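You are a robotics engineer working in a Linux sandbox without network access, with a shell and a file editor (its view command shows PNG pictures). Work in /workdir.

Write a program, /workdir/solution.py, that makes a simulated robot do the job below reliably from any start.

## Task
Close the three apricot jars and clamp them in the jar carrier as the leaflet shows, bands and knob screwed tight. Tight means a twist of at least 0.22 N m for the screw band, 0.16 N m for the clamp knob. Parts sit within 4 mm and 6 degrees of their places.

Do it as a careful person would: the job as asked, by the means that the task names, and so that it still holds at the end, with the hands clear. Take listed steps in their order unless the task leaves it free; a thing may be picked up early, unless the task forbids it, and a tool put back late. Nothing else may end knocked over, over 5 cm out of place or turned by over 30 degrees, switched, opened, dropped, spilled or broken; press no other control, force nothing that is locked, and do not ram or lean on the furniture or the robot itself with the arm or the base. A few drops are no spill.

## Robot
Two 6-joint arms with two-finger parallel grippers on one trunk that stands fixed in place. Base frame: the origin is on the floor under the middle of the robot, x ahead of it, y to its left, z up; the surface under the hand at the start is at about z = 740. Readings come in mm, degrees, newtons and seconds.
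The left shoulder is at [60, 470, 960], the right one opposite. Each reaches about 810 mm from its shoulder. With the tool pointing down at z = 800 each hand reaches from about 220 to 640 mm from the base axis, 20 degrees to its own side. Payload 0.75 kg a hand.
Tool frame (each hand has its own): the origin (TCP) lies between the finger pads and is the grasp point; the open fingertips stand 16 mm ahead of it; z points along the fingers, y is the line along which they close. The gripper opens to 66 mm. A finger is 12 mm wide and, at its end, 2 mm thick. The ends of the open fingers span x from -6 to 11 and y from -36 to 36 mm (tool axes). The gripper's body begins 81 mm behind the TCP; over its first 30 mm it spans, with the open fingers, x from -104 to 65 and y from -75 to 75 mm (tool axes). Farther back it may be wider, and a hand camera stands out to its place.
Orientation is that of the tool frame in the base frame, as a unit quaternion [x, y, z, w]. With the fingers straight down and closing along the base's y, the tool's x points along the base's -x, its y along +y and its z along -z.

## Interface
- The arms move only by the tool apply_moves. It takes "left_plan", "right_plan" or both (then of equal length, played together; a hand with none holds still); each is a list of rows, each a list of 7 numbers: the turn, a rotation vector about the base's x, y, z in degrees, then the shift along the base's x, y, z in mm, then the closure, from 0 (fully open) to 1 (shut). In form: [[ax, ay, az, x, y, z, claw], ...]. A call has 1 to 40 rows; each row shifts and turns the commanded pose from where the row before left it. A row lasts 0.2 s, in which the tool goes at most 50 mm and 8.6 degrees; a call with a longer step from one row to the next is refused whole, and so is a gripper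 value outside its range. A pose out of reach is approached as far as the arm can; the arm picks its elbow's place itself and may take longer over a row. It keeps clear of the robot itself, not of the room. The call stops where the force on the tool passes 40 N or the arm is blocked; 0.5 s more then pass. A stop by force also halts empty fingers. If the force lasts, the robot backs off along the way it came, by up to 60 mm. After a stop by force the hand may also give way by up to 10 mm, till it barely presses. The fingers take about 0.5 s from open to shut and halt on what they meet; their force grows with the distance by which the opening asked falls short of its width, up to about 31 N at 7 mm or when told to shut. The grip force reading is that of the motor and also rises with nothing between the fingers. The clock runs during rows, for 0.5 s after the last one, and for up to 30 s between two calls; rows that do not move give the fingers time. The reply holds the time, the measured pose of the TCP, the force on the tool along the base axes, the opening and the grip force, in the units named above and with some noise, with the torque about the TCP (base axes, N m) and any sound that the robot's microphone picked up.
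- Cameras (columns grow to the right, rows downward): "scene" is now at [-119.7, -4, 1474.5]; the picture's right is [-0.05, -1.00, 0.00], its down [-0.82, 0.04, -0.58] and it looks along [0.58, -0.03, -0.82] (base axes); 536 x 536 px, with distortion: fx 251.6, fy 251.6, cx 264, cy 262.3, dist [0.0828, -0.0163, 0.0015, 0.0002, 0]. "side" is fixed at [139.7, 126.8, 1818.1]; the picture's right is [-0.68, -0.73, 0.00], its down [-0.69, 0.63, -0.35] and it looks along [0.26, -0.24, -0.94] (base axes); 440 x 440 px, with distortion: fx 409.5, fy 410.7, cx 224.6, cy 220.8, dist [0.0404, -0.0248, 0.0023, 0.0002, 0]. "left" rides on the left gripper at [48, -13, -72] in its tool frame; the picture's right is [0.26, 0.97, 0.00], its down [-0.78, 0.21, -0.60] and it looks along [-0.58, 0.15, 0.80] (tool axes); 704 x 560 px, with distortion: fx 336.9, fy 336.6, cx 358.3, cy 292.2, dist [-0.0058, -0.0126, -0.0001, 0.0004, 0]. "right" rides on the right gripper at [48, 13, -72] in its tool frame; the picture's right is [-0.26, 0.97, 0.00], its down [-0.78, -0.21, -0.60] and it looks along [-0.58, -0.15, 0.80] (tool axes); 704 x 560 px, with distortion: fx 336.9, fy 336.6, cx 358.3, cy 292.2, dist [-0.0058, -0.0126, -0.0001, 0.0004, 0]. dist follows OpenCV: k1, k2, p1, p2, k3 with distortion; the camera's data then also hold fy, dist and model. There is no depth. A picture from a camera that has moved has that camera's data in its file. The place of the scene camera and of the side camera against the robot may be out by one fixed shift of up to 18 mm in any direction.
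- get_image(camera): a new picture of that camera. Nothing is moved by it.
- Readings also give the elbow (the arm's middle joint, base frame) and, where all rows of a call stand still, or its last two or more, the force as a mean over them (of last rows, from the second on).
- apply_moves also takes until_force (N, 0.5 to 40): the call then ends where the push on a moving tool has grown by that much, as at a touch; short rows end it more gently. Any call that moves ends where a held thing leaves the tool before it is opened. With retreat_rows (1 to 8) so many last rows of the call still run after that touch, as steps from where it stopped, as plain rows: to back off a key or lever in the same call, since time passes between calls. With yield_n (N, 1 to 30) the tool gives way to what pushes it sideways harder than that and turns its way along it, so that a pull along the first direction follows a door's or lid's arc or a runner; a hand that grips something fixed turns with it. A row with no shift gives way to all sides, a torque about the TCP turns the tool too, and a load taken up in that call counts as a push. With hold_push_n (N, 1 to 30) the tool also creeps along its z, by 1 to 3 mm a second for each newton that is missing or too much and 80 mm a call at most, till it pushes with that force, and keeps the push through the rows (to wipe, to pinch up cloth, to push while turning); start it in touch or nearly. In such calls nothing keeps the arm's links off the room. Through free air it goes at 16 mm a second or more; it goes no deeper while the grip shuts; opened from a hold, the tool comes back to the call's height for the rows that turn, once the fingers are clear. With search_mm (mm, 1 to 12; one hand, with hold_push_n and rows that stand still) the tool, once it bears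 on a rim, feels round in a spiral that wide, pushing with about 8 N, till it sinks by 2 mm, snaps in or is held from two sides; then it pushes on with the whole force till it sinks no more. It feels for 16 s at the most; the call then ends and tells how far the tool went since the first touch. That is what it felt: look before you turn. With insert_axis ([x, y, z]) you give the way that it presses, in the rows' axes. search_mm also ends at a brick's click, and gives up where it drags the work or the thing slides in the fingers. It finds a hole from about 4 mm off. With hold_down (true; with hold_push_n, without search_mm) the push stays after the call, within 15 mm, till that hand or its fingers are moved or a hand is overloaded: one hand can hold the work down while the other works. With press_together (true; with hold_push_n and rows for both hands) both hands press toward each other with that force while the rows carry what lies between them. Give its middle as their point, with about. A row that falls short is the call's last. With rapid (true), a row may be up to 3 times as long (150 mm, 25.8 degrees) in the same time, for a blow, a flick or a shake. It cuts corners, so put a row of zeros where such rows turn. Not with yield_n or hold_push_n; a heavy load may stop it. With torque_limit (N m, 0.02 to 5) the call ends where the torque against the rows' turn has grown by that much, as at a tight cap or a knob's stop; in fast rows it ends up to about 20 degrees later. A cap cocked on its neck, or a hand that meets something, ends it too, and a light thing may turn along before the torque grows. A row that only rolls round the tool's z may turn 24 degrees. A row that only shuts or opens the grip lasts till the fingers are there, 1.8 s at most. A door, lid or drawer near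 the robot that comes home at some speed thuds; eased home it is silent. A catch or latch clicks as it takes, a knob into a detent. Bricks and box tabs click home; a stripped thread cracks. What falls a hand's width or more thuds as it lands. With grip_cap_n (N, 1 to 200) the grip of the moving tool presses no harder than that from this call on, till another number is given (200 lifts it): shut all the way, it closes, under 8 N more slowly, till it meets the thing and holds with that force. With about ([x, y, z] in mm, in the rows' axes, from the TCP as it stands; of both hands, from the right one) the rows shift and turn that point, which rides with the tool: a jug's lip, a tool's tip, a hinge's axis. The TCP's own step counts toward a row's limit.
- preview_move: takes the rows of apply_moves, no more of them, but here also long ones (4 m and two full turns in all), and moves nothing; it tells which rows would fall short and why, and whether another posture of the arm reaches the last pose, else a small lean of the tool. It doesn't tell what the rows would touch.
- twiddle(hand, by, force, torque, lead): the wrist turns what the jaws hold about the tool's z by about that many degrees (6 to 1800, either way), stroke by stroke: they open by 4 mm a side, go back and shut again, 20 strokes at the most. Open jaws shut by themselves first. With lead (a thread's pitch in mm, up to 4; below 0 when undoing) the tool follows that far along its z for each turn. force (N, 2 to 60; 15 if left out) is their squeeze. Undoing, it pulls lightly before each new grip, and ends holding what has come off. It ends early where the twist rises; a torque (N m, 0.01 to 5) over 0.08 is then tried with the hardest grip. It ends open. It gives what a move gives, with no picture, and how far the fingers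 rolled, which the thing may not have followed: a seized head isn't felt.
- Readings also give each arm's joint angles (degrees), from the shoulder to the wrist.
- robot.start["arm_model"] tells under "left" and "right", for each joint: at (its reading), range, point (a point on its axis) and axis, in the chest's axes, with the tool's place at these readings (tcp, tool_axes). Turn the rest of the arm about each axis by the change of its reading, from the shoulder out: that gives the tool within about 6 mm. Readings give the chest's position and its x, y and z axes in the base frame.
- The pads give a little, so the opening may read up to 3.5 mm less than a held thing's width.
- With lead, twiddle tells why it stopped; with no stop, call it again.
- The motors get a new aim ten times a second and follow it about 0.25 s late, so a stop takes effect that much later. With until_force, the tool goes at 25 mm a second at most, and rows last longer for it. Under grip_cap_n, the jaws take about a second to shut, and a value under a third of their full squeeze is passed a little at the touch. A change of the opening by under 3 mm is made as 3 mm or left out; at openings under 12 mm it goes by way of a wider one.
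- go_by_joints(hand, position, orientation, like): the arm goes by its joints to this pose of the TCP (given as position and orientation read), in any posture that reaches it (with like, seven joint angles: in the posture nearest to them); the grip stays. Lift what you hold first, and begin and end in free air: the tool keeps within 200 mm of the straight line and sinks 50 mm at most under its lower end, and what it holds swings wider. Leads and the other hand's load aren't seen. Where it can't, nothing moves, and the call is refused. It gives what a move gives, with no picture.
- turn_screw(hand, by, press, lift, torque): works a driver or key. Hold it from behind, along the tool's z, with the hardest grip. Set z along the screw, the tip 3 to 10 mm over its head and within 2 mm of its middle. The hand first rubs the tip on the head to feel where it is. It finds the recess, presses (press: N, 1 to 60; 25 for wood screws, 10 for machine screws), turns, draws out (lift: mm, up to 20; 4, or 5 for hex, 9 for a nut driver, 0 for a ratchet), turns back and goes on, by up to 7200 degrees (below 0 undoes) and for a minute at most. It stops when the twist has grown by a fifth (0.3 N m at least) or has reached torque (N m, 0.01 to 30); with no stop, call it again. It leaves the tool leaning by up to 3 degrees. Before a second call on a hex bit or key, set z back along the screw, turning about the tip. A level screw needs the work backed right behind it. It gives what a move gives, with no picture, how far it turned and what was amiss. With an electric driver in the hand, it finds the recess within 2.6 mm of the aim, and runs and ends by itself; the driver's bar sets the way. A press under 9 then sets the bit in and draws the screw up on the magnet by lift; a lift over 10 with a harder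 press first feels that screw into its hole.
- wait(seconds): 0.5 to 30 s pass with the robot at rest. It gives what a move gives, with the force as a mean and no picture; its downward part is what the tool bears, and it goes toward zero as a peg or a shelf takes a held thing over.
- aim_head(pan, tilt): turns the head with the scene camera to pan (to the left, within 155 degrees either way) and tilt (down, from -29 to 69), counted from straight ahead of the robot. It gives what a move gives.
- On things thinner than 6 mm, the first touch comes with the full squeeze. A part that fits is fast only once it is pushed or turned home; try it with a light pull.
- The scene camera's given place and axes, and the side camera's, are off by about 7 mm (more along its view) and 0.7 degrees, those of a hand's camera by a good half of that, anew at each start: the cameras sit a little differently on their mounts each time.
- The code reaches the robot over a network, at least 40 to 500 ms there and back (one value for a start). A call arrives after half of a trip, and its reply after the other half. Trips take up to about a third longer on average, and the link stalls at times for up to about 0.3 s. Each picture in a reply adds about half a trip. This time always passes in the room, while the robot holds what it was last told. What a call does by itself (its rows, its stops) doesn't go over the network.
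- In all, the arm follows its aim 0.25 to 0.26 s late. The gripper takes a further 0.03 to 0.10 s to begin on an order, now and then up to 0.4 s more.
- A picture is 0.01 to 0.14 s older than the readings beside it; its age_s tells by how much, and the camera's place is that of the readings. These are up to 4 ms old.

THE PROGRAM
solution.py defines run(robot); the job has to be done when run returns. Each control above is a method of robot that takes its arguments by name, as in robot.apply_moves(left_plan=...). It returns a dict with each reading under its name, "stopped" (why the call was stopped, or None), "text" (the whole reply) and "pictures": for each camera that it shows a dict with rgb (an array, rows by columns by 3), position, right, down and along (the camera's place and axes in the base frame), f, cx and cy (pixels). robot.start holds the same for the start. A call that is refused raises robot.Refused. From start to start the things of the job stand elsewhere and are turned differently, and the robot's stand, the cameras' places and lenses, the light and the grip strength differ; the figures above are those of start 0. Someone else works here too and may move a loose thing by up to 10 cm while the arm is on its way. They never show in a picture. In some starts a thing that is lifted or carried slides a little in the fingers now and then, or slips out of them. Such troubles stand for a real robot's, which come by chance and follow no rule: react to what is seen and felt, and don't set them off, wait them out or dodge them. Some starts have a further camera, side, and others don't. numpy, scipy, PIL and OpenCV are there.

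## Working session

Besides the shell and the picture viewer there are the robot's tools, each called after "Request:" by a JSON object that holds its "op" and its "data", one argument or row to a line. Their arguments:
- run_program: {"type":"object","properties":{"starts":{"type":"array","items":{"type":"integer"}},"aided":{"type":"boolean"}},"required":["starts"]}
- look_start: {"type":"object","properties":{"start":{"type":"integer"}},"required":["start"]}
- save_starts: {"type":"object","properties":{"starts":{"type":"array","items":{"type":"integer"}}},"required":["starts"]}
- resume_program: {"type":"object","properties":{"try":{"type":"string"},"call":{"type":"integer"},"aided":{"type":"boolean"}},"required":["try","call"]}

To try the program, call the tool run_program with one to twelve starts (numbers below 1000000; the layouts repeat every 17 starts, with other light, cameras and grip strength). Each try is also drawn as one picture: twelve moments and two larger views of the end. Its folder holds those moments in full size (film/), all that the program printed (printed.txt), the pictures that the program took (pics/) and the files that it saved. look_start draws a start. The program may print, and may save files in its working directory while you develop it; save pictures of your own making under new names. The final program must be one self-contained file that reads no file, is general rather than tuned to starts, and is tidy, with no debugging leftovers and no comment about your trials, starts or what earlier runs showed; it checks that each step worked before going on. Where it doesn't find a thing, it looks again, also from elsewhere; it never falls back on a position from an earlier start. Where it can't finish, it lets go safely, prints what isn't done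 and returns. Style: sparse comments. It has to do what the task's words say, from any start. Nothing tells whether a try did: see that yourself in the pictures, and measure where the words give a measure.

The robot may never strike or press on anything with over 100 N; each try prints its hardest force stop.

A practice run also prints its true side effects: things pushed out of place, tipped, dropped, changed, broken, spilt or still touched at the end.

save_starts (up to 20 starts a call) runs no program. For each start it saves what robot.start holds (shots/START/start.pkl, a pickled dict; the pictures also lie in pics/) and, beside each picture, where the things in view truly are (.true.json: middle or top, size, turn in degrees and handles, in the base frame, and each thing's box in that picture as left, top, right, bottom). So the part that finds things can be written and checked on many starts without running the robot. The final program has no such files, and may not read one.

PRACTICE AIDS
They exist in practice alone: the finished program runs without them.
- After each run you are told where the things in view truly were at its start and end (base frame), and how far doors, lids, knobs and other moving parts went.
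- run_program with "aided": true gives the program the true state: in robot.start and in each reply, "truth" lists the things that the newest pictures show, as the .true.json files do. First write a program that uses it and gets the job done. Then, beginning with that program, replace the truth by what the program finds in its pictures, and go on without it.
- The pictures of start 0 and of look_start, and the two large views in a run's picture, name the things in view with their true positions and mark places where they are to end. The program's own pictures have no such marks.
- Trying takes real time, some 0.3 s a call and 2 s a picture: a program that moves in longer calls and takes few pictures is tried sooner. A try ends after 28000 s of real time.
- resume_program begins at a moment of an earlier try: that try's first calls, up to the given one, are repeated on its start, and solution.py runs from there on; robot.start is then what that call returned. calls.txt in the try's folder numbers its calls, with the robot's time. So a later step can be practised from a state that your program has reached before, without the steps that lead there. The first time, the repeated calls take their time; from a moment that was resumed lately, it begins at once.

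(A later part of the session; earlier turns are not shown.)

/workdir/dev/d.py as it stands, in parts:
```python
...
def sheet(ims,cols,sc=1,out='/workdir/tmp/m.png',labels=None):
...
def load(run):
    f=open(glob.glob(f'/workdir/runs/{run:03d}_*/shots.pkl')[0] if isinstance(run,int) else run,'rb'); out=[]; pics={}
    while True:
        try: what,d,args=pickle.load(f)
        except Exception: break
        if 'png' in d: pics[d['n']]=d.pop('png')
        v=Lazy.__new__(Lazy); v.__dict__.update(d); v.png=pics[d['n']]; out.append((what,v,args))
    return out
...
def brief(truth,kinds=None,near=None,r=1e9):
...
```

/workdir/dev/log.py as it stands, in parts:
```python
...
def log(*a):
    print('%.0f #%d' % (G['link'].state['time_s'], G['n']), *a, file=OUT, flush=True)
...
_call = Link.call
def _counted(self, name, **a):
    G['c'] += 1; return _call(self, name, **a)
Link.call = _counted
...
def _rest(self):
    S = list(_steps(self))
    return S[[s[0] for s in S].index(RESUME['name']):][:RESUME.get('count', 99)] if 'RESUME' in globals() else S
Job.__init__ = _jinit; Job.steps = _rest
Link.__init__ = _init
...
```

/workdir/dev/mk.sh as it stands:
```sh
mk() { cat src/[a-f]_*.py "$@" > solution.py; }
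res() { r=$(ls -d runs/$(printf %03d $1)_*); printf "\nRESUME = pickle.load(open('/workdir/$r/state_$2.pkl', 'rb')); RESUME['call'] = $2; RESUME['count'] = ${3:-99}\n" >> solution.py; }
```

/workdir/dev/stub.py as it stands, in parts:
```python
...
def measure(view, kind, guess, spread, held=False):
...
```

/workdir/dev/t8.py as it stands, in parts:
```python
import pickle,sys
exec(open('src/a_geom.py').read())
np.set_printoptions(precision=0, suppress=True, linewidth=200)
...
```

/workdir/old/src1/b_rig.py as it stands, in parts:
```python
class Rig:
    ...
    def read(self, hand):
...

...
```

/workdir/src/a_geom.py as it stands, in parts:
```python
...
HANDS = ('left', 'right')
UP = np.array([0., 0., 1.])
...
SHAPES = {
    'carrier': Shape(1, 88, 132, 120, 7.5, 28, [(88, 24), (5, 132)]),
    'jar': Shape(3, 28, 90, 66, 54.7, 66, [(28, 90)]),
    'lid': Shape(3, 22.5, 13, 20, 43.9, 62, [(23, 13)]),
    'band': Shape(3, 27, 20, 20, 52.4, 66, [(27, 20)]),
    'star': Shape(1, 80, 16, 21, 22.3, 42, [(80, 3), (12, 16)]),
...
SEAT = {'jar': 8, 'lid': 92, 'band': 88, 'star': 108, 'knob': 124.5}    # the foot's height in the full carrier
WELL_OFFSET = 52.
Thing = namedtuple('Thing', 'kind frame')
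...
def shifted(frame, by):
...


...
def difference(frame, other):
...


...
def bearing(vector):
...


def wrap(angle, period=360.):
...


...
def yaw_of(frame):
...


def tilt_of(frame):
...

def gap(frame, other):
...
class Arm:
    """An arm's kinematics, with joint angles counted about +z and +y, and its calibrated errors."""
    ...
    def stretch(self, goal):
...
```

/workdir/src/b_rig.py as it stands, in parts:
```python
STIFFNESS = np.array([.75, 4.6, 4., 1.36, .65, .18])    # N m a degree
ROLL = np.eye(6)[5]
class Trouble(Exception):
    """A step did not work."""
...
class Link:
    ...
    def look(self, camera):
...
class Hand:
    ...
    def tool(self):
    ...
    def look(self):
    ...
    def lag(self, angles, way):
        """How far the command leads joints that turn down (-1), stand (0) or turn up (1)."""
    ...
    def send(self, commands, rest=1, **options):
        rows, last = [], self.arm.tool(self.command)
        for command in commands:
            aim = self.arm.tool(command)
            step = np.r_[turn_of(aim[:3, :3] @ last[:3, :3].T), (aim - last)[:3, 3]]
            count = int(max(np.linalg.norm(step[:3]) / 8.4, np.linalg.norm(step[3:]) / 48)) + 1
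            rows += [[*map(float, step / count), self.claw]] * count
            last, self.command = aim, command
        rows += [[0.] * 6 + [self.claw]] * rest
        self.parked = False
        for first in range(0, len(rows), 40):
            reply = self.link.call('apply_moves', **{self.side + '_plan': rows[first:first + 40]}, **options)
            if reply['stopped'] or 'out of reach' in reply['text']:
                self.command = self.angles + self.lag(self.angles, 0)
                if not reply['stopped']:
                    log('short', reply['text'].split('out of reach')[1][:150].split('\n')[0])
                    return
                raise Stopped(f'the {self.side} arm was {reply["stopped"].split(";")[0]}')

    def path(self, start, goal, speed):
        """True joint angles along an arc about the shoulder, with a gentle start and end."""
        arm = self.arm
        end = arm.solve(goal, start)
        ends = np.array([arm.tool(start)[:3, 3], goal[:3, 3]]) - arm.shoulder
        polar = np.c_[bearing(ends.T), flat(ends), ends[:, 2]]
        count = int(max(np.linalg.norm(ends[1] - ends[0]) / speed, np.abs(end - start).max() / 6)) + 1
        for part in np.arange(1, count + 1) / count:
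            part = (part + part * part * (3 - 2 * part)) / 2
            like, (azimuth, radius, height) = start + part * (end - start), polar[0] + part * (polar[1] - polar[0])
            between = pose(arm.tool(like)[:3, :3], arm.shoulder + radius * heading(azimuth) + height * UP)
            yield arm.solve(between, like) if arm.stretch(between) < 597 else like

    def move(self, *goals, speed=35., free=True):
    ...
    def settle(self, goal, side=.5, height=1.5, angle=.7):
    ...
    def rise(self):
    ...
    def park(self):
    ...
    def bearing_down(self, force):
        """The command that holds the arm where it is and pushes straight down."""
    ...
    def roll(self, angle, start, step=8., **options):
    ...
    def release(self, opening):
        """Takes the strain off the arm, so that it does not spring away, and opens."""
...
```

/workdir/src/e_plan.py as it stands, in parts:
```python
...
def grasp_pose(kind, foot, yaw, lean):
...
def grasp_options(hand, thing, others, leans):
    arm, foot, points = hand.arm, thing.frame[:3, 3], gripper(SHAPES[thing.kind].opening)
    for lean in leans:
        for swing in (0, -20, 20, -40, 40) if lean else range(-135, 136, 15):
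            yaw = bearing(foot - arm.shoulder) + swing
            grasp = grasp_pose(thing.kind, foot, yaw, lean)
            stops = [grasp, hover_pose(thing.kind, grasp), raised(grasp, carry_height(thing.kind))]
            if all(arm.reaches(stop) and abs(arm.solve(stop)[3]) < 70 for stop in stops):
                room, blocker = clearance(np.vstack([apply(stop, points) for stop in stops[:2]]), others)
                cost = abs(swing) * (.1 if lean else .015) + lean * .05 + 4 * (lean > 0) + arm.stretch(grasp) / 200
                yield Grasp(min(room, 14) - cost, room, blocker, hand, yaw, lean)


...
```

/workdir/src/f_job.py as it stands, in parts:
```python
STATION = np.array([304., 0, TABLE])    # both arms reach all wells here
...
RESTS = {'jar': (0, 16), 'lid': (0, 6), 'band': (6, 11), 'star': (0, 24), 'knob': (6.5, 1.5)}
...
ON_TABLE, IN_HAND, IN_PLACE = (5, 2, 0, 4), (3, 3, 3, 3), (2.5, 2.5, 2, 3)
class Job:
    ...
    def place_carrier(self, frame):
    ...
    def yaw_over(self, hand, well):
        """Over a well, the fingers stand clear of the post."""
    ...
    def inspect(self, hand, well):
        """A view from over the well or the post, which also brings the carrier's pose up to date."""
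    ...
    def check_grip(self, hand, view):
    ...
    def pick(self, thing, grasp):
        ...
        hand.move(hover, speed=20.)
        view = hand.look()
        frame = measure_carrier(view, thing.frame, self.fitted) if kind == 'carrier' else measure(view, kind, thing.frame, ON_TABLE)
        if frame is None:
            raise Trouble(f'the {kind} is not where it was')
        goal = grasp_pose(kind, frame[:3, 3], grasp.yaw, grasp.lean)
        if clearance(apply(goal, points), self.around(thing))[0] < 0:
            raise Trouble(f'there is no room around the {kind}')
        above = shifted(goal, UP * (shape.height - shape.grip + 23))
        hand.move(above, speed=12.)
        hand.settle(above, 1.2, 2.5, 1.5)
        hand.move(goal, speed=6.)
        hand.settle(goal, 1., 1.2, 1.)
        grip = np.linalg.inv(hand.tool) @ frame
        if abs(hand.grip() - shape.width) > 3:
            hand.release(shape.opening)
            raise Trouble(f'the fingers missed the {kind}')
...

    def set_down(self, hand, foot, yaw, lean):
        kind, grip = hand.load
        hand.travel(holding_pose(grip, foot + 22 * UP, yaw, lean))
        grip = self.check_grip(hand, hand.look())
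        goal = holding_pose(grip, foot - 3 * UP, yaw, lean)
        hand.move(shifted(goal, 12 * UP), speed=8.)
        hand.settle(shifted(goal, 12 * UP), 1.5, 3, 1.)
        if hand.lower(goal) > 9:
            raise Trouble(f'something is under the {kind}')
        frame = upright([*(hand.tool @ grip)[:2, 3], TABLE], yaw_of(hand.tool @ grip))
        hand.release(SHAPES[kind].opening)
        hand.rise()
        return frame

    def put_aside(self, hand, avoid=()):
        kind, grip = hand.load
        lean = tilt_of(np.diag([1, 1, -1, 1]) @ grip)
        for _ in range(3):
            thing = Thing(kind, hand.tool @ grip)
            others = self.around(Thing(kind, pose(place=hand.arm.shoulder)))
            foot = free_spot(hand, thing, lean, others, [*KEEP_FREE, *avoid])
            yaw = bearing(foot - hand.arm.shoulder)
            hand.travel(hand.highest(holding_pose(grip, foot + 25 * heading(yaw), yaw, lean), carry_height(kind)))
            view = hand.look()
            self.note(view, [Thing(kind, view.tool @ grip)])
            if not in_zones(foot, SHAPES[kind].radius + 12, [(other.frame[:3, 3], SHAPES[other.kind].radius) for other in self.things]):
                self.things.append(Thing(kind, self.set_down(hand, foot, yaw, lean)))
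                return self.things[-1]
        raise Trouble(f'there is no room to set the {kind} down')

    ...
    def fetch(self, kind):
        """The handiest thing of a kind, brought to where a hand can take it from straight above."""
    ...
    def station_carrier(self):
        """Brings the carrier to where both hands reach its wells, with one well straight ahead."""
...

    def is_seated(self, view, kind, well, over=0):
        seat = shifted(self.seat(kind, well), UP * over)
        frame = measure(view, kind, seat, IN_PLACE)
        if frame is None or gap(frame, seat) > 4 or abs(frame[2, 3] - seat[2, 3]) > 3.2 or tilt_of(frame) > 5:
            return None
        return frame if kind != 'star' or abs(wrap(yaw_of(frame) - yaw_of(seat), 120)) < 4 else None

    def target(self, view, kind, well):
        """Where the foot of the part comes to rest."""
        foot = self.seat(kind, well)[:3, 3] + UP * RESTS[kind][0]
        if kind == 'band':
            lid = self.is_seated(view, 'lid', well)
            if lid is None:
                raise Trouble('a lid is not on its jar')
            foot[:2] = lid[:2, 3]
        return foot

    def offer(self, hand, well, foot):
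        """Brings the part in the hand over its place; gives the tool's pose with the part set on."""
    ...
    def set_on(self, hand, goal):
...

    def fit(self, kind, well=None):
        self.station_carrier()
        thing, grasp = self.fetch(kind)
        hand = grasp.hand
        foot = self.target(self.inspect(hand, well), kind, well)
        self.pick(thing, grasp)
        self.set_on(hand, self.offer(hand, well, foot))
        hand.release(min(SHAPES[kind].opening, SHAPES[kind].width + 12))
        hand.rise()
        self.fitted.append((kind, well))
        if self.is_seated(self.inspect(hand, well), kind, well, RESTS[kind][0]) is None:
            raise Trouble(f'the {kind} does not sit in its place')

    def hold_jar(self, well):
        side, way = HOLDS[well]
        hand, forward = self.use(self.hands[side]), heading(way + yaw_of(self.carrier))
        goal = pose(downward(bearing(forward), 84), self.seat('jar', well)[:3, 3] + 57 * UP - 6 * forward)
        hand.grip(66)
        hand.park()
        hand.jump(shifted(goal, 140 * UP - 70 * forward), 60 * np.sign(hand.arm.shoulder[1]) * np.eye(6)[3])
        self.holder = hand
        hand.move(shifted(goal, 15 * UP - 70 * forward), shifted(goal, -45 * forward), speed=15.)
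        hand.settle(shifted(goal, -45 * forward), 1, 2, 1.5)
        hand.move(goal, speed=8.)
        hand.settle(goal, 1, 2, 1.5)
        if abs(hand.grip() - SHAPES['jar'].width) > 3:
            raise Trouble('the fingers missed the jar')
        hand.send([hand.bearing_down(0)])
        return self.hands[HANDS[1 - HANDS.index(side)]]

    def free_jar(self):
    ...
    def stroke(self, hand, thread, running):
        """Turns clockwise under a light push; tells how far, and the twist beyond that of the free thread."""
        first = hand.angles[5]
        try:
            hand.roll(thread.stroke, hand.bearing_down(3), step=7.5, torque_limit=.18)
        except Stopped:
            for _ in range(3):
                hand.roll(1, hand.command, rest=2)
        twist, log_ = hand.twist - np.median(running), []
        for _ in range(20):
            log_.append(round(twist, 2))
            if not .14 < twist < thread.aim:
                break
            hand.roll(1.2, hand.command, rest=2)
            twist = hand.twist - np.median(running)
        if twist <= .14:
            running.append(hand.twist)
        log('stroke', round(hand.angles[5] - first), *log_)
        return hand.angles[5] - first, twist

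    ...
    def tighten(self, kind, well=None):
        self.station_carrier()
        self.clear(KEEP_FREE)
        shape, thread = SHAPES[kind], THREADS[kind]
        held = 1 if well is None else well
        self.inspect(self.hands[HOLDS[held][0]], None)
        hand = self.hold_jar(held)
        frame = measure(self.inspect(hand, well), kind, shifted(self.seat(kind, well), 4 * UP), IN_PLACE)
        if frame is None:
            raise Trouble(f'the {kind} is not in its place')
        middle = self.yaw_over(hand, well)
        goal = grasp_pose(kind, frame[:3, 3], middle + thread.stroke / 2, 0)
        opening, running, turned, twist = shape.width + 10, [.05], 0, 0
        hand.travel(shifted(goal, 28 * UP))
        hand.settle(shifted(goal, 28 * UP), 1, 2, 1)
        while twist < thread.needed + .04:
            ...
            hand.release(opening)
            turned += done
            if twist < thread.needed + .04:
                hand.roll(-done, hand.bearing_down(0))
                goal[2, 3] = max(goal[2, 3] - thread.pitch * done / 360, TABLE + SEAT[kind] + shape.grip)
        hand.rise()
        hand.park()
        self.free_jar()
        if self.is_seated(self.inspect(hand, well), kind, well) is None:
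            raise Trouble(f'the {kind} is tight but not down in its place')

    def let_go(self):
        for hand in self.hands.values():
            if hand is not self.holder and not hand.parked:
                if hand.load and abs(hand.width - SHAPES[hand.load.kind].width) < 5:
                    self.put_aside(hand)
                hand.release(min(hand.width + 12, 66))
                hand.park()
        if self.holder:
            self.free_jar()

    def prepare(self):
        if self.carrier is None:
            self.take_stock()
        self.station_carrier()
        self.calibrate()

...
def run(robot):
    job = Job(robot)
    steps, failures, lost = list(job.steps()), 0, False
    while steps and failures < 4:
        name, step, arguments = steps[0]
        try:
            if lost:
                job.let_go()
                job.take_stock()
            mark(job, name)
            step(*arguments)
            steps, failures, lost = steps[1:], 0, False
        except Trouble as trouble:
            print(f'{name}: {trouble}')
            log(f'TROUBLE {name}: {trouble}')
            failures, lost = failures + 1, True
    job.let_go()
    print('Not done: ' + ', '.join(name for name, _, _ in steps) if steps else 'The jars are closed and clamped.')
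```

```bash
cd /workdir; cut -c1-130 runs/035_start1/out.txt | sed -n '131,347p' | grep -v unsettled | awk '{printf "%s | ", $0} END {print ""}' | sed 's/#[0-9]* //g; s/stroke //g' | cut -c1-3500; cat runs/035_start1/printed.txt | head -20
```

```text
3504 272 -0.01 | 3505 pull 271.8392809505409 0.08548292860871243 | 3517 tightening the knob call 2003 | 3572 272 0.02 | 3600 271 -0.02 | 3626 272 0.01 | 3652 272 0.05 | 3682 271 -0.05 | 3710 271 -0.0 | 3731 34 0.09 | 3756 4 -0.02 | 3790 4 0.01 | 3822 5 -0.01 | 3856 6 0.06 | 3889 7 0.06 | 3922 3 0.11 | 3956 8 0.02 | 3989 7 0.01 | 4022 6 0.06 | 4056 6 -0.01 | 4088 7 -0.04 | 4122 4 0.04 | 4154 5 0.05 | 4187 4 0.05 | 4221 8 -0.01 | 4254 6 0.01 | 4287 4 -0.03 | 4320 5 0.04 | 4353 4 0.04 | 4386 6 -0.02 | 4419 4 0.07 | 4453 8 -0.02 | 4487 8 0.07 | 4520 9 -0.03 | 4552 7 0.04 | 4586 8 -0.0 | 4619 3 0.04 | 4652 7 -0.03 | 4685 2 0.07 | 4718 6 -0.04 | 4751 8 -0.01 | 4777 TROUBLE tightening the knob: the right hand does not get to its place | 4830 tightening the knob call 2732 | 4889 4 0.0 | 4922 4 0.06 | 4955 6 0.07 | 4989 4 -0.03 | 5022 5 0.07 | 5055 3 0.08 | 5089 3 -0.11 | 5122 3 -0.04 | 5155 8 0.02 | 5188 3 0.02 | 5221 5 -0.04 | 5254 7 0.03 | 5288 7 -0.01 | 5321 5 -0.04 | 5354 7 0.06 | 5387 6 -0.02 | 5420 4 -0.0 | 5453 6 0.1 | 5480 TROUBLE tightening the knob: the right hand does not get to its place | 5533 tightening the knob call 3148 | 5598 8 0.0 | 5624 6 -0.0 | 5658 5 0.02 | 5691 5 0.0 | 5724 5 0.05 | 5757 6 0.04 | 5790 5 0.11 | 5823 6 0.03 | 5856 5 0.0 | 5888 7 -0.0 | 5922 8 -0.02 | 5955 5 0.0 | 5988 8 0.05 | 6021 3 -0.04 | 6054 4 0.04 | 6086 4 -0.01 | 6120 8 -0.03 | 6153 7 -0.02 | 6179 TROUBLE tightening the knob: the right hand does not get to its place | 6233 tightening the knob call 3564 | 6295 5 0.09 | 6328 4 0.06 | 6362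 8 -0.03 | 6395 4 0.02 | 6429 8 0.02 | 6462 6 -0.02 | 6496 7 -0.1 | 6529 5 -0.08 | 6562 6 0.01 | 6595 3 0.01 | 6628 9 0.03 | 6661 4 0.01 | 6694 8 -0.07 | 6728 9 -0.07 | 6761 5 -0.06 | 6794 6 -0.01 | 6827 4 -0.05 | 6860 6 -0.07 | 6893 6 0.04 | 6927 10 0.01 | 6961 5 -0.01 | 6994 2 -0.01 | 7027 4 -0.05 | 7060 4 -0.06 | 7092 4 0.02 | 7126 5 -0.07 | 7158 11 -0.08 | 7192 5 -0.01 | 7224 5 0.05 | 7258 4 -0.03 | 7291 7 -0.03 | 7324 3 -0.05 | 7356 4 -0.02 | 7389 3 -0.04 | 7422 6 0.02 | 7447 TROUBLE tightening the knob: the right hand does not get to its place | 7466 end cpu 38 | 
tightening band 2: the right hand does not get to its place
tightening band 3: the left hand does not get to its place
tightening band 3: the left hand does not get to its place
tightening band 3: the left hand does not get to its place
tightening the knob: the right hand does not get to its place
tightening the knob: the right hand does not get to its place
tightening the knob: the right hand does not get to its place
tightening the knob: the right hand does not get to its place
Not done: tightening the knob
```

```bash
cd /workdir; sed -n '590,612p' runs/035_start1/calls.txt | cut -c1-250; ls runs/035_start1/pics | wc -l; du -sh runs; df -h . | tail -1
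```

```text
590 1024.5 s apply_moves
591 1026.4 s apply_moves
592 1028.2 s apply_moves
593 1030.0 s apply_moves
594 1031.8 s apply_moves
595 1033.6 s apply_moves
596 1035.3 s apply_moves
597 1039.6 s apply_moves
598 1041.0 s apply_moves
599 1042.4 s apply_moves
600 1043.8 s apply_moves
601 1045.0 s apply_moves
602 1046.8 s apply_moves
603 1050.4 s apply_moves
604 1052.3 s apply_moves
605 1054.0 s apply_moves
606 1055.8 s apply_moves
607 1057.7 s apply_moves
608 1059.5 s apply_moves
609 1060.7 s apply_moves
610 1062.4 s apply_moves
611 1064.2 s apply_moves
612 1066.0 s apply_moves
542
1.2G	runs
/dev/vda        252G  2.6G   79G   4% /
```

```bash
cd /workdir; cat > dev/t10.py <<'E'
exec(open('/workdir/dev/d.py').read())
for s in (3,6,8,15):
    R=load(f'/workdir/runs/035_start{s}/shots.pkl')
    st=pickle.load(open(f'/workdir/runs/035_start{s}/state_0.pkl','rb'))['start']
    what,v,args=R[-1]
    arm=Arm(st,v.side)
    print(s,what,v.tag,v.side,v.tool[:3,3],'lean',180-tilt_of(v.tool),'stretch',arm.stretch(v.tool),v.angles,arm.upper,arm.fore,arm.hand)
    print(brief(v.truth))
E
python dev/t10.py; grep -l twiddle dev/*.py old/* 2>/dev/null
```

```text
3 carrier prepare/station_carrier/pick right [ 546.8 -100.2  910.8] lean 24.867734686205694 stretch 543.6480798952864 [37.5 38.8 63.7 -0.4 52.1  1.1] 305.8125569691343 299.97628239579205 199.71827657978628
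carrier 569,-83 y-79 t0 z740; jar 475,392 y-178 t0 z740; lid 412,-369 y-148 t0 z740; jar 459,229 y-84 t0 z740; lid 311,-141 y60 t0 z740; jar 414,-221 y-67 t0 z740; lid 569,-285 y6 t0 z740; star 610,176 y-86 t0 z740; band 683,-356 y54 t0 z740; band 320,-295 y140 t0 z740; band 595,-430 y-95 t0 z740; knob 561,-224 y177 t0 z740; leaflet 831,79 y-95 t0 z740
6 carrier prepare/station_carrier/pick left [534.   46.3 910.9] lean 35.05035464184658 stretch 533.6447036494609 [-39.5  38.2  67.7  -4.8  41.    2.3] 305.88017261666374 299.90573519024275 199.73066865156187
carrier 561,22 y5 t0 z740; jar 318,-298 y22 t0 z740; lid 458,-175 y-53 t0 z740; jar 322,296 y-109 t0 z740; lid 601,-405 y178 t0 z740; jar 413,396 y-175 t0 z740; lid 500,-384 y-14 t0 z740; star 563,255 y174 t0 z740; band 455,-299 y158 t0 z740; band 574,-334 y-1 t0 z740; band 697,-123 y-162 t0 z740; knob 548,-189 y81 t0 z740; leaflet 859,94 y-90 t0 z740
8 carrier prepare/station_carrier/pick left [554.2  63.2 911.6] lean 41.87144805060748 stretch 516.4579569677742 [-39.   36.5  74.   -0.3  28.3   3.9] 305.796157595219 300.06809227240404 199.7292917926662
carrier 593,33 y-142 t0 z740; jar 314,398 y-154 t0 z740; lid 296,-268 y-11 t0 z740; jar 489,201 y-90 t0 z740; lid 414,86 y103 t0 z740; jar 422,407 y135 t0 z740; lid 400,-127 y38 t0 z740; star 641,268 y-180 t0 z740; band 611,-371 y139 t0 z740; band 503,-281 y162 t0 z740; band 587,-274 y-175 t0 z740; knob 415,-269 y-139 t0 z740; leaflet 873,192 y-80 t0 z740
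15 carrier prepare/station_carrier/pick left [503.4  62.2 912.4] lean 24.88187861862295 stretch 535.2720864232075 [-42.5  36.5  67.   -1.8  50.2   1.4] 305.84254118745486 299.9296584201036 199.72375922758914
carrier 523,38 y-96 t0 z740; jar 356,238 y-41 t0 z740; lid 585,-249 y97 t0 z740; jar 403,387 y-146 t0 z740; lid 532,470 y154 t0 z740; jar 392,502 y45 t0 z740; lid 584,-349 y-75 t0 z740; star 560,291 y-88 t0 z740; band 598,-149 y10 t0 z740; band 425,-180 y156 t0 z740; band 368,-346 y-63 t0 z740; knob 675,-104 y118 t0 z740; leaflet 862,200 y-100 t0 z740
```

View /workdir/runs/035_start15/film.png

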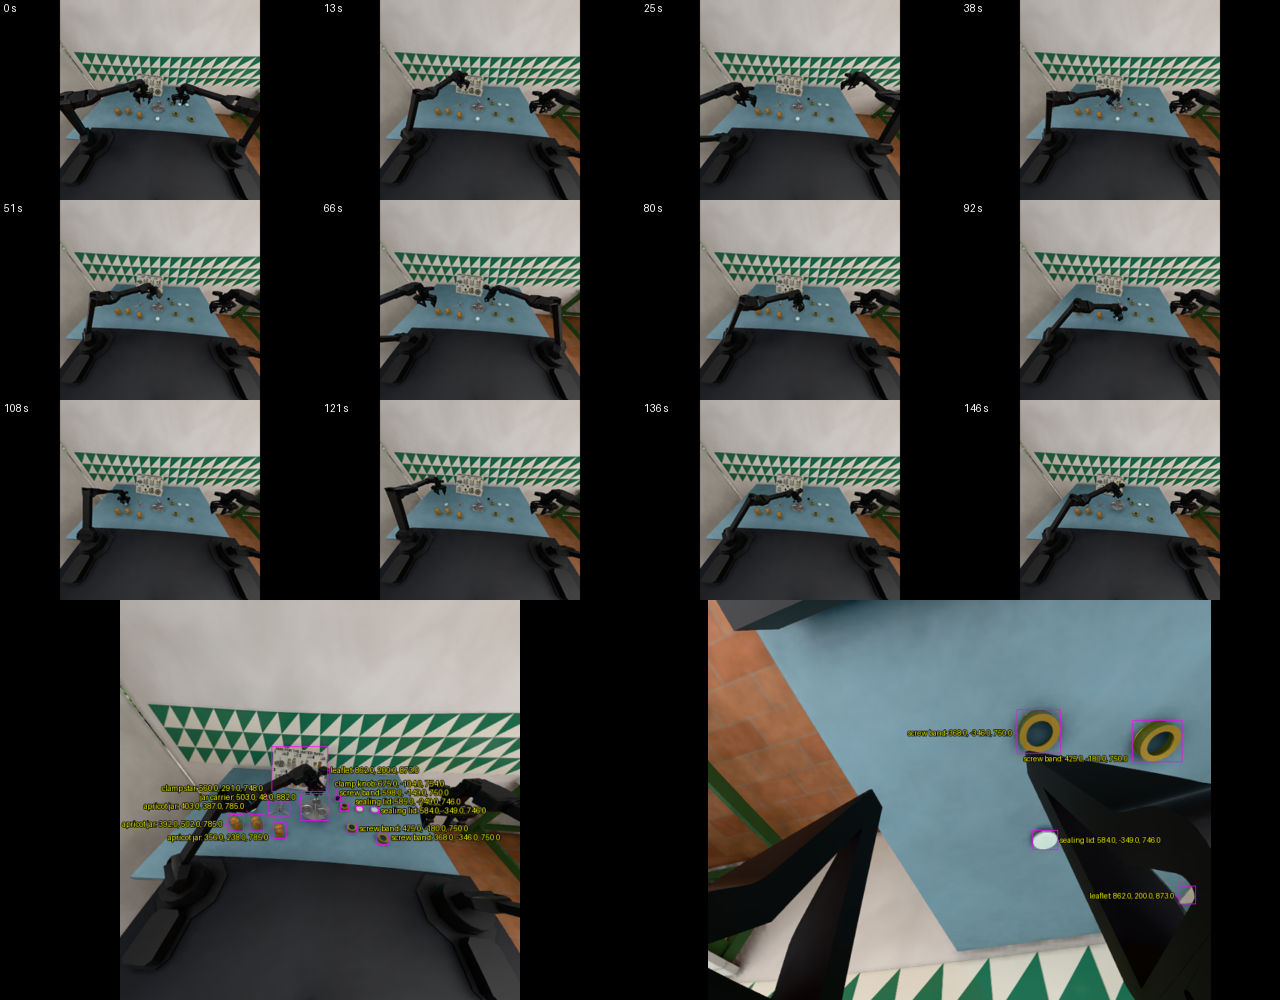

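```bash
cd /workdir; cat > dev/t10.py <<'E'
exec(open('/workdir/dev/d.py').read())
R=load(f'/workdir/runs/035_start11/shots.pkl')
ims=[];L=[]
for what,v,args in R:
    if 157<=v.n<=169 and what!='spot':
        print(v.n,what,v.tag,v.side,v.tool[:3,3],round(bearing(-v.tool[:3,0]),1),round(v.width,1),brief(v.truth,('star','carrier')))
        if v.n>=164: ims.append(v.rgb);L.append(v.n)
sheet(ims,3,.6,labels=L)
E
python dev/t10.py; sed -n '925,945p' runs/035_start11/calls.txt | tr '\n' ';'
```

```text
158 measure fetch/shift/pick left [558.  136.8 809.1] -34.0 42.0 carrier 300,-2 y29 t0 z740; star 579,113 y-152 t0 z740
159 measure fetch/shift/pick left [570.8 129.1 930. ] -33.6 23.2 carrier 300,-2 y29 t0 z740; star 575,110 y-151 t0 z907
161 measure shift/put_aside/set_down left [531.4 252.6 783.6] -25.8 23.2 carrier 300,-2 y29 t0 z740; star 540,235 y-143 t0 z761
162 carrier fit/inspect left [296.8  -4.3 931.2] -63.0 66.0 carrier 300,-2 y29 t0 z740; star 544,233 y-142 t0 z740
164 measure fit/pick left [533.4 245.2 807.3] -25.3 42.0 carrier 300,-2 y29 t0 z740; star 544,233 y-142 t0 z740
165 measure fit/pick left [535.1 245.8 926.7] -24.9 23.0 carrier 300,-2 y29 t0 z740; star 541,229 y-141 t0 z904
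166 carrier fit/offer left [302.2  -4.5 937.6] -95.1 23.0 carrier 300,-2 y29 t0 z740; star 291,-16 y149 t0 z914
167 measure fit/offer left [306.7  -2.8 936.9] -95.0 23.0 carrier 300,-2 y29 t0 z740; star 296,-15 y149 t1 z912
168 measure fit/offer left [302.8  -4.6 902.9] -94.7 23.0 carrier 300,-2 y29 t0 z740; star 292,-16 y149 t1 z878
169 carrier fit/inspect left [300.6  -1.6 929.2] -63.3 66.0 carrier 300,-2 y29 t0 z740; star 294,-17 y156 t0 z848
169 measure fit/inspect left [300.6  -1.6 929.2] -63.3 66.0 carrier 300,-2 y29 t0 z740; star 294,-17 y156 t0 z848
925 1509.2 s apply_moves;926 1510.8 s apply_moves;927 1512.5 s apply_moves;928 1514.1 s apply_moves;929 1515.8 s apply_moves;930 1517.4 s apply_moves;931 1519.0 s apply_moves;932 1520.7 s apply_moves;933 1521.7 s apply_moves;934 1523.8 s apply_moves;935 1525.4 s apply_moves;936 1527.0 s apply_moves;937 1529.3 s apply_moves;938 1529.4 s get_image;939 1530.5 s apply_moves;940 1531.9 s apply_moves;941 1534.0 s go_by_joints;942 1536.1 s apply_moves;943 1536.2 s get_image;944 1538.7 s apply_moves;945 1538.8 s get_image;
```

View /workdir/tmp/m.png

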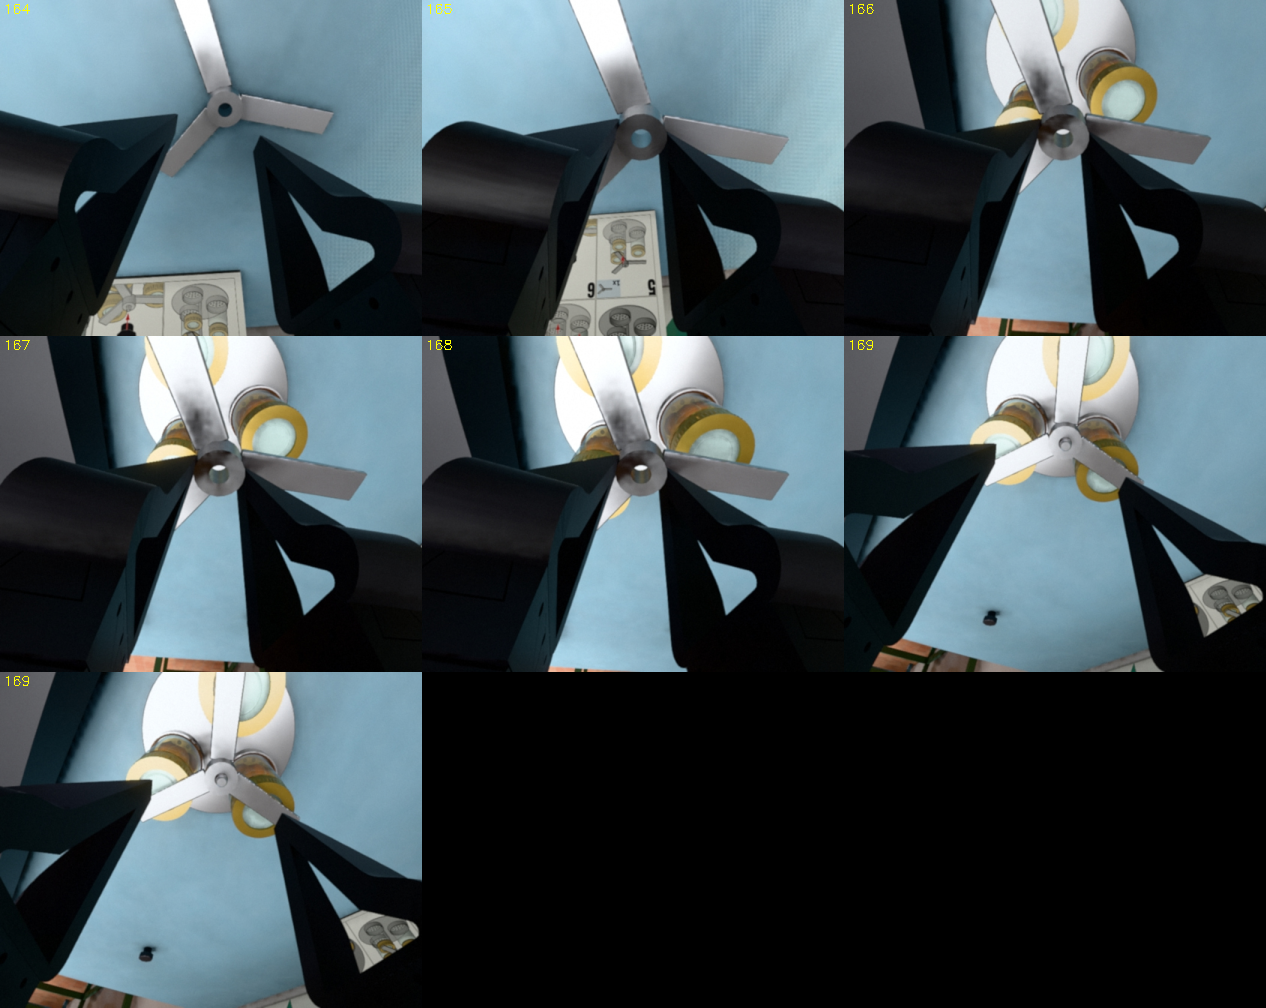

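```bash
cd /workdir; cp -r src old/src_035; python - <<'E'
import re
def sub(f,a,b,n=1):
    s=open(f).read(); assert s.count(a)>=1,(f,a); open(f,'w').write(s.replace(a,b) if n==0 else s.replace(a,b,n))
B='src/b_rig.py'; P='src/e_plan.py'; J='src/f_job.py'
sub(B,"self.command = self.angles + self.lag(self.angles, 0)\n","self.command = self.angles + self.lag(self.angles, 0) + ROLL * self.twist / STIFFNESS\n")
sub(B,"count = int(max(np.linalg.norm(ends[1] - ends[0]) / speed, np.abs(end - start).max() / 6)) + 1",
 "pace = np.array([1, .35, .35, 1, 1, 1]) if self.load and self.load.kind in HEAVY else 1\n        count = int(max(np.linalg.norm(ends[1] - ends[0]) / speed, np.abs((end - start) / pace).max() / 6)) + 1")
sub('src/a_geom.py',"WELL_OFFSET = 52.","HEAVY = {'carrier': 530, 'jar': 570}    # how far an arm is best stretched with them\nWELL_OFFSET = 52.")
sub(P,"""cost = abs(swing) * (.1 if lean else .015) + lean * .05 + 4 * (lean > 0) + arm.stretch(grasp) / 200
""","""cost = abs(swing) * (.1 if lean else .015) + lean * .05 + 4 * (lean > 0) + arm.stretch(grasp) / 200
                cost += .3 * max(arm.stretch(stops[2]) - HEAVY.get(thing.kind, 600), 0)
""")
sub(J,"""        try:
            hand.roll(thread.stroke, hand.bearing_down(3), step=7.5, torque_limit=.18)
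        except Stopped:
            for _ in range(3):
                hand.roll(1, hand.command, rest=2)
        twist, log_ = hand.twist - np.median(running), []
        for _ in range(20):
            log_.append(round(twist, 2))
            if not .14 < twist < thread.aim:
                break
            hand.roll(1.2, hand.command, rest=2)
            twist = hand.twist - np.median(running)
        if twist <= .14:
            running.append(hand.twist)
""","""        try:
            hand.roll(thread.stroke, hand.bearing_down(3), step=7.5, torque_limit=.18)
            doubt = 0
        except Stopped:
            doubt = 9
        twist, log_ = hand.twist - np.median(running), []
        for count in range(22):
            log_.append(round(twist, 2))
            if count and twist >= thread.aim or twist < .14 and count >= doubt:
                break
            hand.roll(max(1.2, -twist / STIFFNESS[5]) if twist < thread.aim else 0, hand.command, rest=2)
            twist = hand.twist - np.median(running)
        if twist < .14:
            running.append(hand.twist)
""")
s=open(J).read()
a=s.index("    def is_seated("); b=s.index("    def target(")
s=s[:a]+'''    def is_seated(self, frame, kind, well, over=0):
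        seat = shifted(self.seat(kind, well), UP * over)
        if frame is None or gap(frame, seat) > 3.5 or abs(frame[2, 3] - seat[2, 3]) > 3.2 or tilt_of(frame) > 5:
            return False
        return kind != 'star' or abs(wrap(yaw_of(frame) - yaw_of(seat), 120)) < 3

    def find_in_carrier(self, view, kind, well, over=0):
        return measure(view, kind, shifted(self.seat(kind, well), UP * over), IN_PLACE)

'''+s[b:]
s=s.replace("""            lid = self.is_seated(view, 'lid', well)
            if lid is None:
""","""            lid = self.find_in_carrier(view, 'lid', well)
            if not self.is_seated(lid, 'lid', well):
""")
a=s.index("    def fit("); b=s.index("    def hold_jar(")
s=s[:a]+'''    def put_on(self, hand, well, foot):
        kind = hand.load.kind
        self.set_on(hand, self.offer(hand, well, foot))
        hand.release(SHAPES[kind].width + 12)
        self.fitted.append((kind, well))
        hand.rise()

    def take_off(self, hand, kind, well, frame):
        hand.grip(SHAPES[kind].width + 12)
        self.seize(hand, kind, frame, grasp_pose(kind, frame[:3, 3], self.yaw_over(hand, well), 0))
        self.fitted.pop()
        hand.rise()

    def fit(self, kind, well=None):
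        self.station_carrier()
        hand = self.hands['left']
        if (kind, well) not in self.fitted:
            thing, grasp = self.fetch(kind)
            hand = grasp.hand
            foot = self.target(self.inspect(hand, well), kind, well)
            self.pick(thing, grasp)
            self.put_on(hand, well, foot)
        for tries in range(3):
            frame = self.find_in_carrier(self.inspect(hand, well), kind, well, RESTS[kind][0])
            log('sits', kind, None if frame is None else difference(frame, self.seat(kind, well)))
            if self.is_seated(frame, kind, well, RESTS[kind][0]):
                return
            if frame is None:
                self.fitted.pop()
            if frame is None or kind == 'knob' or tries == 2:
                raise Trouble(f'the {kind} does not sit in its place')
            self.take_off(hand, kind, well, frame)
            self.put_on(hand, well, self.seat(kind, well)[:3, 3] + UP * RESTS[kind][0])

'''+s[b:]
s=s.replace("""        if self.is_seated(self.inspect(hand, well), kind, well) is None:
""","""        if not self.is_seated(self.find_in_carrier(self.inspect(hand, well), kind, well), kind, well):
""")
s=s.replace("frame = measure(self.inspect(hand, well), kind, shifted(self.seat(kind, well), 4 * UP), IN_PLACE)","frame = self.find_in_carrier(self.inspect(hand, well), kind, well, 4)")
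old=s[s.index("        above = shifted(goal, UP * (shape.height"):s.index("    def set_down(")]
s=s.replace(old,'''        self.seize(hand, kind, frame, goal)
        self.things = [other for other in self.things if gap(other.frame, frame) > 25]
        hand.rise()
        self.check_grip(hand, hand.look())

    def seize(self, hand, kind, frame, goal):
        shape, opening = SHAPES[kind], hand.width
        above = shifted(goal, UP * (shape.height - shape.grip + 23))
        hand.move(above, speed=12.)
        hand.settle(above, 1.2, 2.5, 1.5)
        hand.move(goal, speed=6.)
        hand.settle(goal, 1., 1.2, 1.)
        grip = np.linalg.inv(hand.tool) @ frame
        if abs(hand.grip() - shape.width) > 3:
            hand.release(opening)
            raise Trouble(f'the fingers missed the {kind}')
        grip[1, 3] = 0
        hand.load = Thing(kind, grip)

''')
old=s[s.index("    def let_go("):s.index("    def prepare(")]
s=s.replace(old,'''    def let_go(self):
        for hand in self.hands.values():
            if hand is not self.holder and not hand.parked:
                if hand.load and abs(hand.width - SHAPES[hand.load.kind].width) < 5:
                    if hand.load.kind == 'carrier':
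                        lean = tilt_of(np.diag([1, 1, -1, 1]) @ hand.load.frame)
                        self.place_carrier(self.set_down(hand, STATION, bearing(STATION - hand.arm.shoulder), lean))
                    else:
                        self.put_aside(hand)
                hand.release(hand.width + 12)
                hand.park()
        if self.holder:
            self.free_jar()

''')
s=s.replace("""    job.let_go()
    print('Not done""","""    for _ in range(3):
        try:
            job.let_go()
            break
        except Trouble as trouble:
            print(f'letting go: {trouble}')
    print('Not done""")
open(J,'w').write(s)
L='dev/log.py'
sub(L,"""    G['c'] += 1; return _call(self, name, **a)""","""    if self.state['time_s'] > globals().get('CAP', 2500) and 'RESUME' not in globals(): raise RuntimeError('time cap')
    G['c'] += 1; r = _call(self, name, **a)
    f = max(np.linalg.norm(r[s + '_contact_force']) for s in HANDS)
    if f > 30 or r['stopped'] and 'torque' not in r['stopped']: log('force', round(f), '/'.join(f.name for f in traceback.extract_stack()[-6:-2]), (r['stopped'] or '')[:90])
    return r""")
sub(L,"""if 'RESUME' in globals() else S
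""","""if 'RESUME' in globals() else S[:globals().get('STEPS', 99)]
""")
E
. dev/mk.sh; mk dev/log.py dev/stub.py; echo "STEPS = 1; CAP = 420" >> solution.py; python -c "import solution"
```

```text
(no output)
```

Request:
{"op": "run_program", "data": {
  "starts": [3,8,15],
  "aided": true
}}

```text
start 3: the program ran to its end; ended at 421 s after 262 calls; force stops 0; side effects: jc base is still touched; picture: runs/036_start3/film.png
truly, at the start (base frame, mm): jar carrier middle [569.0, -83.0, 806.0], turned -79.0 degrees; apricot jar middle [475.0, 392.0, 785.0], turned -178.0 degrees; sealing lid middle [412.0, -369.0, 746.0], turned -148.0 degrees; apricot jar middle [459.0, 229.0, 785.0], turned -84.0 degrees; sealing lid middle [311.0, -141.0, 746.0], turned 60.0 degrees; apricot jar middle [295.0, -38.0, 785.0], turned -41.0 degrees; sealing lid middle [569.0, -285.0, 746.0], turned 6.0 degrees; clamp star middle [610.0, 176.0, 748.0], turned -86.0 degrees; screw band middle [683.0, -356.0, 750.0], turned 54.0 degrees; screw band middle [398.0, -5.0, 750.0], turned 162.0 degrees; screw band middle [595.0, -430.0, 750.0], turned -95.0 degrees; clamp knob middle [561.0, -224.0, 754.0], turned 177.0 degrees
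truly, at the end (base frame, mm): jar carrier middle [306.0, -1.0, 806.0], turned -53.0 degrees; apricot jar middle [475.0, 392.0, 785.0], turned -178.0 degrees; sealing lid middle [412.0, -369.0, 746.0], turned -148.0 degrees; apricot jar middle [459.0, 229.0, 785.0], turned -84.0 degrees; sealing lid middle [311.0, -141.0, 746.0], turned 60.0 degrees; apricot jar middle [413.0, -221.0, 785.0], turned -67.0 degrees; sealing lid middle [569.0, -285.0, 746.0], turned 6.0 degrees; clamp star middle [610.0, 176.0, 748.0], turned -86.0 degrees; screw band middle [683.0, -356.0, 750.0], turned 54.0 degrees; screw band middle [320.0, -296.0, 750.0], turned 140.0 degrees; screw band middle [595.0, -430.0, 750.0], turned -95.0 degrees; clamp knob middle [561.0, -224.0, 754.0], turned 177.0 degrees
setting up the carrier: the carrier could not be brought within reach of both hands

start 8: the program ran to its end; ended at 146 s after 101 calls; force stops 7, the hardest at 40 N; side effects: jc base is still touched; picture: runs/036_start8/film.png
truly, at the start (base frame, mm): jar carrier middle [593.0, 33.0, 806.0], turned -142.0 degrees; apricot jar middle [314.0, 398.0, 785.0], turned -154.0 degrees; sealing lid middle [428.0, -4.0, 746.0], turned 1.0 degrees; apricot jar middle [489.0, 201.0, 785.0], turned -90.0 degrees; sealing lid middle [414.0, 86.0, 746.0], turned 103.0 degrees; apricot jar middle [422.0, 407.0, 785.0], turned 135.0 degrees; sealing lid middle [400.0, -127.0, 746.0], turned 38.0 degrees; clamp star middle [641.0, 268.0, 748.0], turned -180.0 degrees; screw band middle [611.0, -371.0, 750.0], turned 139.0 degrees; screw band middle [503.0, -281.0, 750.0], turned 162.0 degrees; screw band middle [587.0, -274.0, 750.0], turned -175.0 degrees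; clamp knob middle [415.0, -269.0, 754.0], turned -139.0 degrees
truly, at the end (base frame, mm): jar carrier middle [540.0, 63.0, 886.0], turned -139.0 degrees; apricot jar middle [314.0, 398.0, 785.0], turned -154.0 degrees; sealing lid middle [297.0, -269.0, 747.0], turned -11.0 degrees; apricot jar middle [489.0, 201.0, 785.0], turned -90.0 degrees; sealing lid middle [414.0, 86.0, 746.0], turned 103.0 degrees; apricot jar middle [422.0, 407.0, 785.0], turned 135.0 degrees; sealing lid middle [400.0, -127.0, 746.0], turned 38.0 degrees; clamp star middle [641.0, 268.0, 748.0], turned -180.0 degrees; screw band middle [611.0, -371.0, 750.0], turned 139.0 degrees; screw band middle [503.0, -281.0, 750.0], turned 162.0 degrees; screw band middle [587.0, -274.0, 750.0], turned -175.0 degrees; clamp knob middle [415.0, -269.0, 754.0], turned -139.0 degrees; leaflet middle [873.0, 192.0, 873.0], turned -80.0 degrees
setting up the carrier: the left arm was stopped in row 6 (left hand): the force on the tool passed its limit at 40 N (the readings are from after the stop)
setting up the carrier: the left arm was stopped in row 6 (left hand): the force on the tool passed its limit at 40 N (the readings are from after the stop)
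setting up the carrier: the left arm was stopped in row 7 (left hand): the force on the tool passed its limit at 40 N (the readings are from after the stop)
setting up the carrier: the left arm was stopped in row 8 (left hand): the force on the tool passed its limit at 40 N (the readings are from after the stop)
letting go: the left arm was stopped in row 4 (left hand): the force on the tool passed its limit at 40 N (the readings are from after the stop)
letting go: the left arm was stopped in row 4 (left hand): the force on the tool passed its limit at 40 N (the readings are from after the stop)
letting go: the left arm was stopped in row 3 (left hand): the force on the tool passed its limit at 40 N (the readings are from after the stop)
Not done: setting up the carrier

start 15: the program ran to its end; ended at 421 s after 300 calls; force stops 0; side effects: jc base is still touched; jc base does not stay where it was left; picture: runs/036_start15/film.png
truly, at the start (base frame, mm): jar carrier middle [523.0, 38.0, 806.0], turned -96.0 degrees; apricot jar middle [356.0, 238.0, 785.0], turned -41.0 degrees; sealing lid middle [585.0, -249.0, 746.0], turned 97.0 degrees; apricot jar middle [403.0, 387.0, 785.0], turned -146.0 degrees; sealing lid middle [345.0, 34.0, 746.0], turned 98.0 degrees; apricot jar middle [392.0, 502.0, 785.0], turned 45.0 degrees; sealing lid middle [584.0, -349.0, 746.0], turned -75.0 degrees; clamp star middle [560.0, 291.0, 748.0], turned -88.0 degrees; screw band middle [598.0, -149.0, 750.0], turned 10.0 degrees; screw band middle [425.0, -180.0, 750.0], turned 156.0 degrees; screw band middle [368.0, -346.0, 750.0], turned -63.0 degrees; clamp knob middle [675.0, -104.0, 754.0], turned 118.0 degrees
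truly, at the end (base frame, mm): jar carrier middle [307.0, 2.0, 813.0], turned -111.0 degrees; apricot jar middle [356.0, 238.0, 785.0], turned -41.0 degrees; sealing lid middle [585.0, -249.0, 746.0], turned 97.0 degrees; apricot jar middle [403.0, 387.0, 785.0], turned -146.0 degrees; sealing lid middle [533.0, 471.0, 747.0], turned 154.0 degrees; apricot jar middle [392.0, 502.0, 785.0], turned 45.0 degrees; sealing lid middle [584.0, -349.0, 746.0], turned -75.0 degrees; clamp star middle [560.0, 291.0, 748.0], turned -88.0 degrees; screw band middle [598.0, -149.0, 750.0], turned 10.0 degrees; screw band middle [425.0, -180.0, 750.0], turned 156.0 degrees; screw band middle [368.0, -346.0, 750.0], turned -63.0 degrees; clamp knob middle [675.0, -104.0, 754.0], turned 118.0 degrees
setting up the carrier: the lid is not where it was
setting up the carrier: the carrier could not be brought within reach of both hands
```

```bash
cd /workdir; tail -n 20 runs/036_*/out.txt | cut -c1-200
```

```text
==> runs/036_start15/out.txt <==
72 #26 cal [13] 0.16 [523.  43.] -125.8
83 #28 TROUBLE setting up the carrier: the lid is not where it was
119 #40 setting up the carrier call 91
326 #65 TROUBLE setting up the carrier: the carrier could not be brought within reach of both hands
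360 #77 setting up the carrier call 257
421 #86  ~~~~~~~~~~^^^^^^
  File "solution.py", line 361, in lower
    self.nudge(shifted(goal, UP * (max(height - 3.5, -1) - 2.5 * stalls)), free=False)
    ~~~~~~~~~~^^^^^^^^^^^^^^^^^^^^^^^^^^^^^^^^^^^^^^^^^^^^^^^^^^^^^^^^^^^^^^^^^^^^^^^^
  File "solution.py", line 337, in nudge
    self.send([start + part * step + self.lag(angles, way) for part in (.1, .4, .7, 1)])
    ~~~~~~~~~^^^^^^^^^^^^^^^^^^^^^^^^^^^^^^^^^^^^^^^^^^^^^^^^^^^^^^^^^^^^^^^^^^^^^^^^^^^
  File "solution.py", line 289, in send
    reply = self.link.call('apply_moves', **{self.side + '_plan': rows[first:first + 40]}, **options)
  File "solution.py", line 1112, in _counted
    if self.state['time_s'] > globals().get('CAP', 2500) and 'RESUME' not in globals(): raise RuntimeError('time cap')
                                                                                        ^^^^^^^^^^^^^^^^^^^^^^^^^^^^^^
RuntimeError: time cap

421 #86 end cpu 6

==> runs/036_start3/out.txt <==
0 #0 setting up the carrier call 0
85 #26 cal [11] 0.18 [569.8 -86.2] -109.6
347 #56 TROUBLE setting up the carrier: the carrier could not be brought within reach of both hands
388 #68 setting up the carrier call 242
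420 #72  ~~~~~~~~~~^^^^^^
  File "solution.py", line 361, in lower
    self.nudge(shifted(goal, UP * (max(height - 3.5, -1) - 2.5 * stalls)), free=False)
    ~~~~~~~~~~^^^^^^^^^^^^^^^^^^^^^^^^^^^^^^^^^^^^^^^^^^^^^^^^^^^^^^^^^^^^^^^^^^^^^^^^
  File "solution.py", line 337, in nudge
    self.send([start + part * step + self.lag(angles, way) for part in (.1, .4, .7, 1)])
    ~~~~~~~~~^^^^^^^^^^^^^^^^^^^^^^^^^^^^^^^^^^^^^^^^^^^^^^^^^^^^^^^^^^^^^^^^^^^^^^^^^^^
  File "solution.py", line 289, in send
    reply = self.link.call('apply_moves', **{self.side + '_plan': rows[first:first + 40]}, **options)
  File "solution.py", line 1112, in _counted
    if self.state['time_s'] > globals().get('CAP', 2500) and 'RESUME' not in globals(): raise RuntimeError('time cap')
                                                                                        ^^^^^^^^^^^^^^^^^^^^^^^^^^^^^^
RuntimeError: time cap

420 #72 end cpu 5

==> runs/036_start8/out.txt <==
0 #0 setting up the carrier call 0
73 #26 cal [14] 0.21 [594.   31.2] -171.9
131 #33 force 3 station_carrier/pick/rise/move stopped in row 6 (left hand): the force on the tool passed its limit at 40 N (the readings
131 #33 TROUBLE setting up the carrier: the left arm was stopped in row 6 (left hand): the force on the tool passed its limit at 40 N (the readings are from after the stop)
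133 #33 force 6 set_down/travel/rise/move stopped in row 6 (left hand): the force on the tool passed its limit at 40 N (the readings
133 #33 TROUBLE setting up the carrier: the left arm was stopped in row 6 (left hand): the force on the tool passed its limit at 40 N (the readings are from after the stop)
135 #33 force 5 set_down/travel/rise/move stopped in row 7 (left hand): the force on the tool passed its limit at 40 N (the readings
135 #33 TROUBLE setting up the carrier: the left arm was stopped in row 7 (left hand): the force on the tool passed its limit at 40 N (the readings are from after the stop)
137 #33 force 5 set_down/travel/rise/move stopped in row 8 (left hand): the force on the tool passed its limit at 40 N (the readings
137 #33 TROUBLE setting up the carrier: the left arm was stopped in row 8 (left hand): the force on the tool passed its limit at 40 N (the readings are from after the stop)
140 #33 force 23 let_go/set_down/travel/move stopped in row 4 (left hand): the force on the tool passed its limit at 40 N (the readings
143 #33 force 24 let_go/set_down/travel/move stopped in row 4 (left hand): the force on the tool passed its limit at 40 N (the readings
146 #33 force 28 let_go/set_down/travel/move stopped in row 3 (left hand): the force on the tool passed its limit at 40 N (the readings
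146 #33 end cpu 3
```

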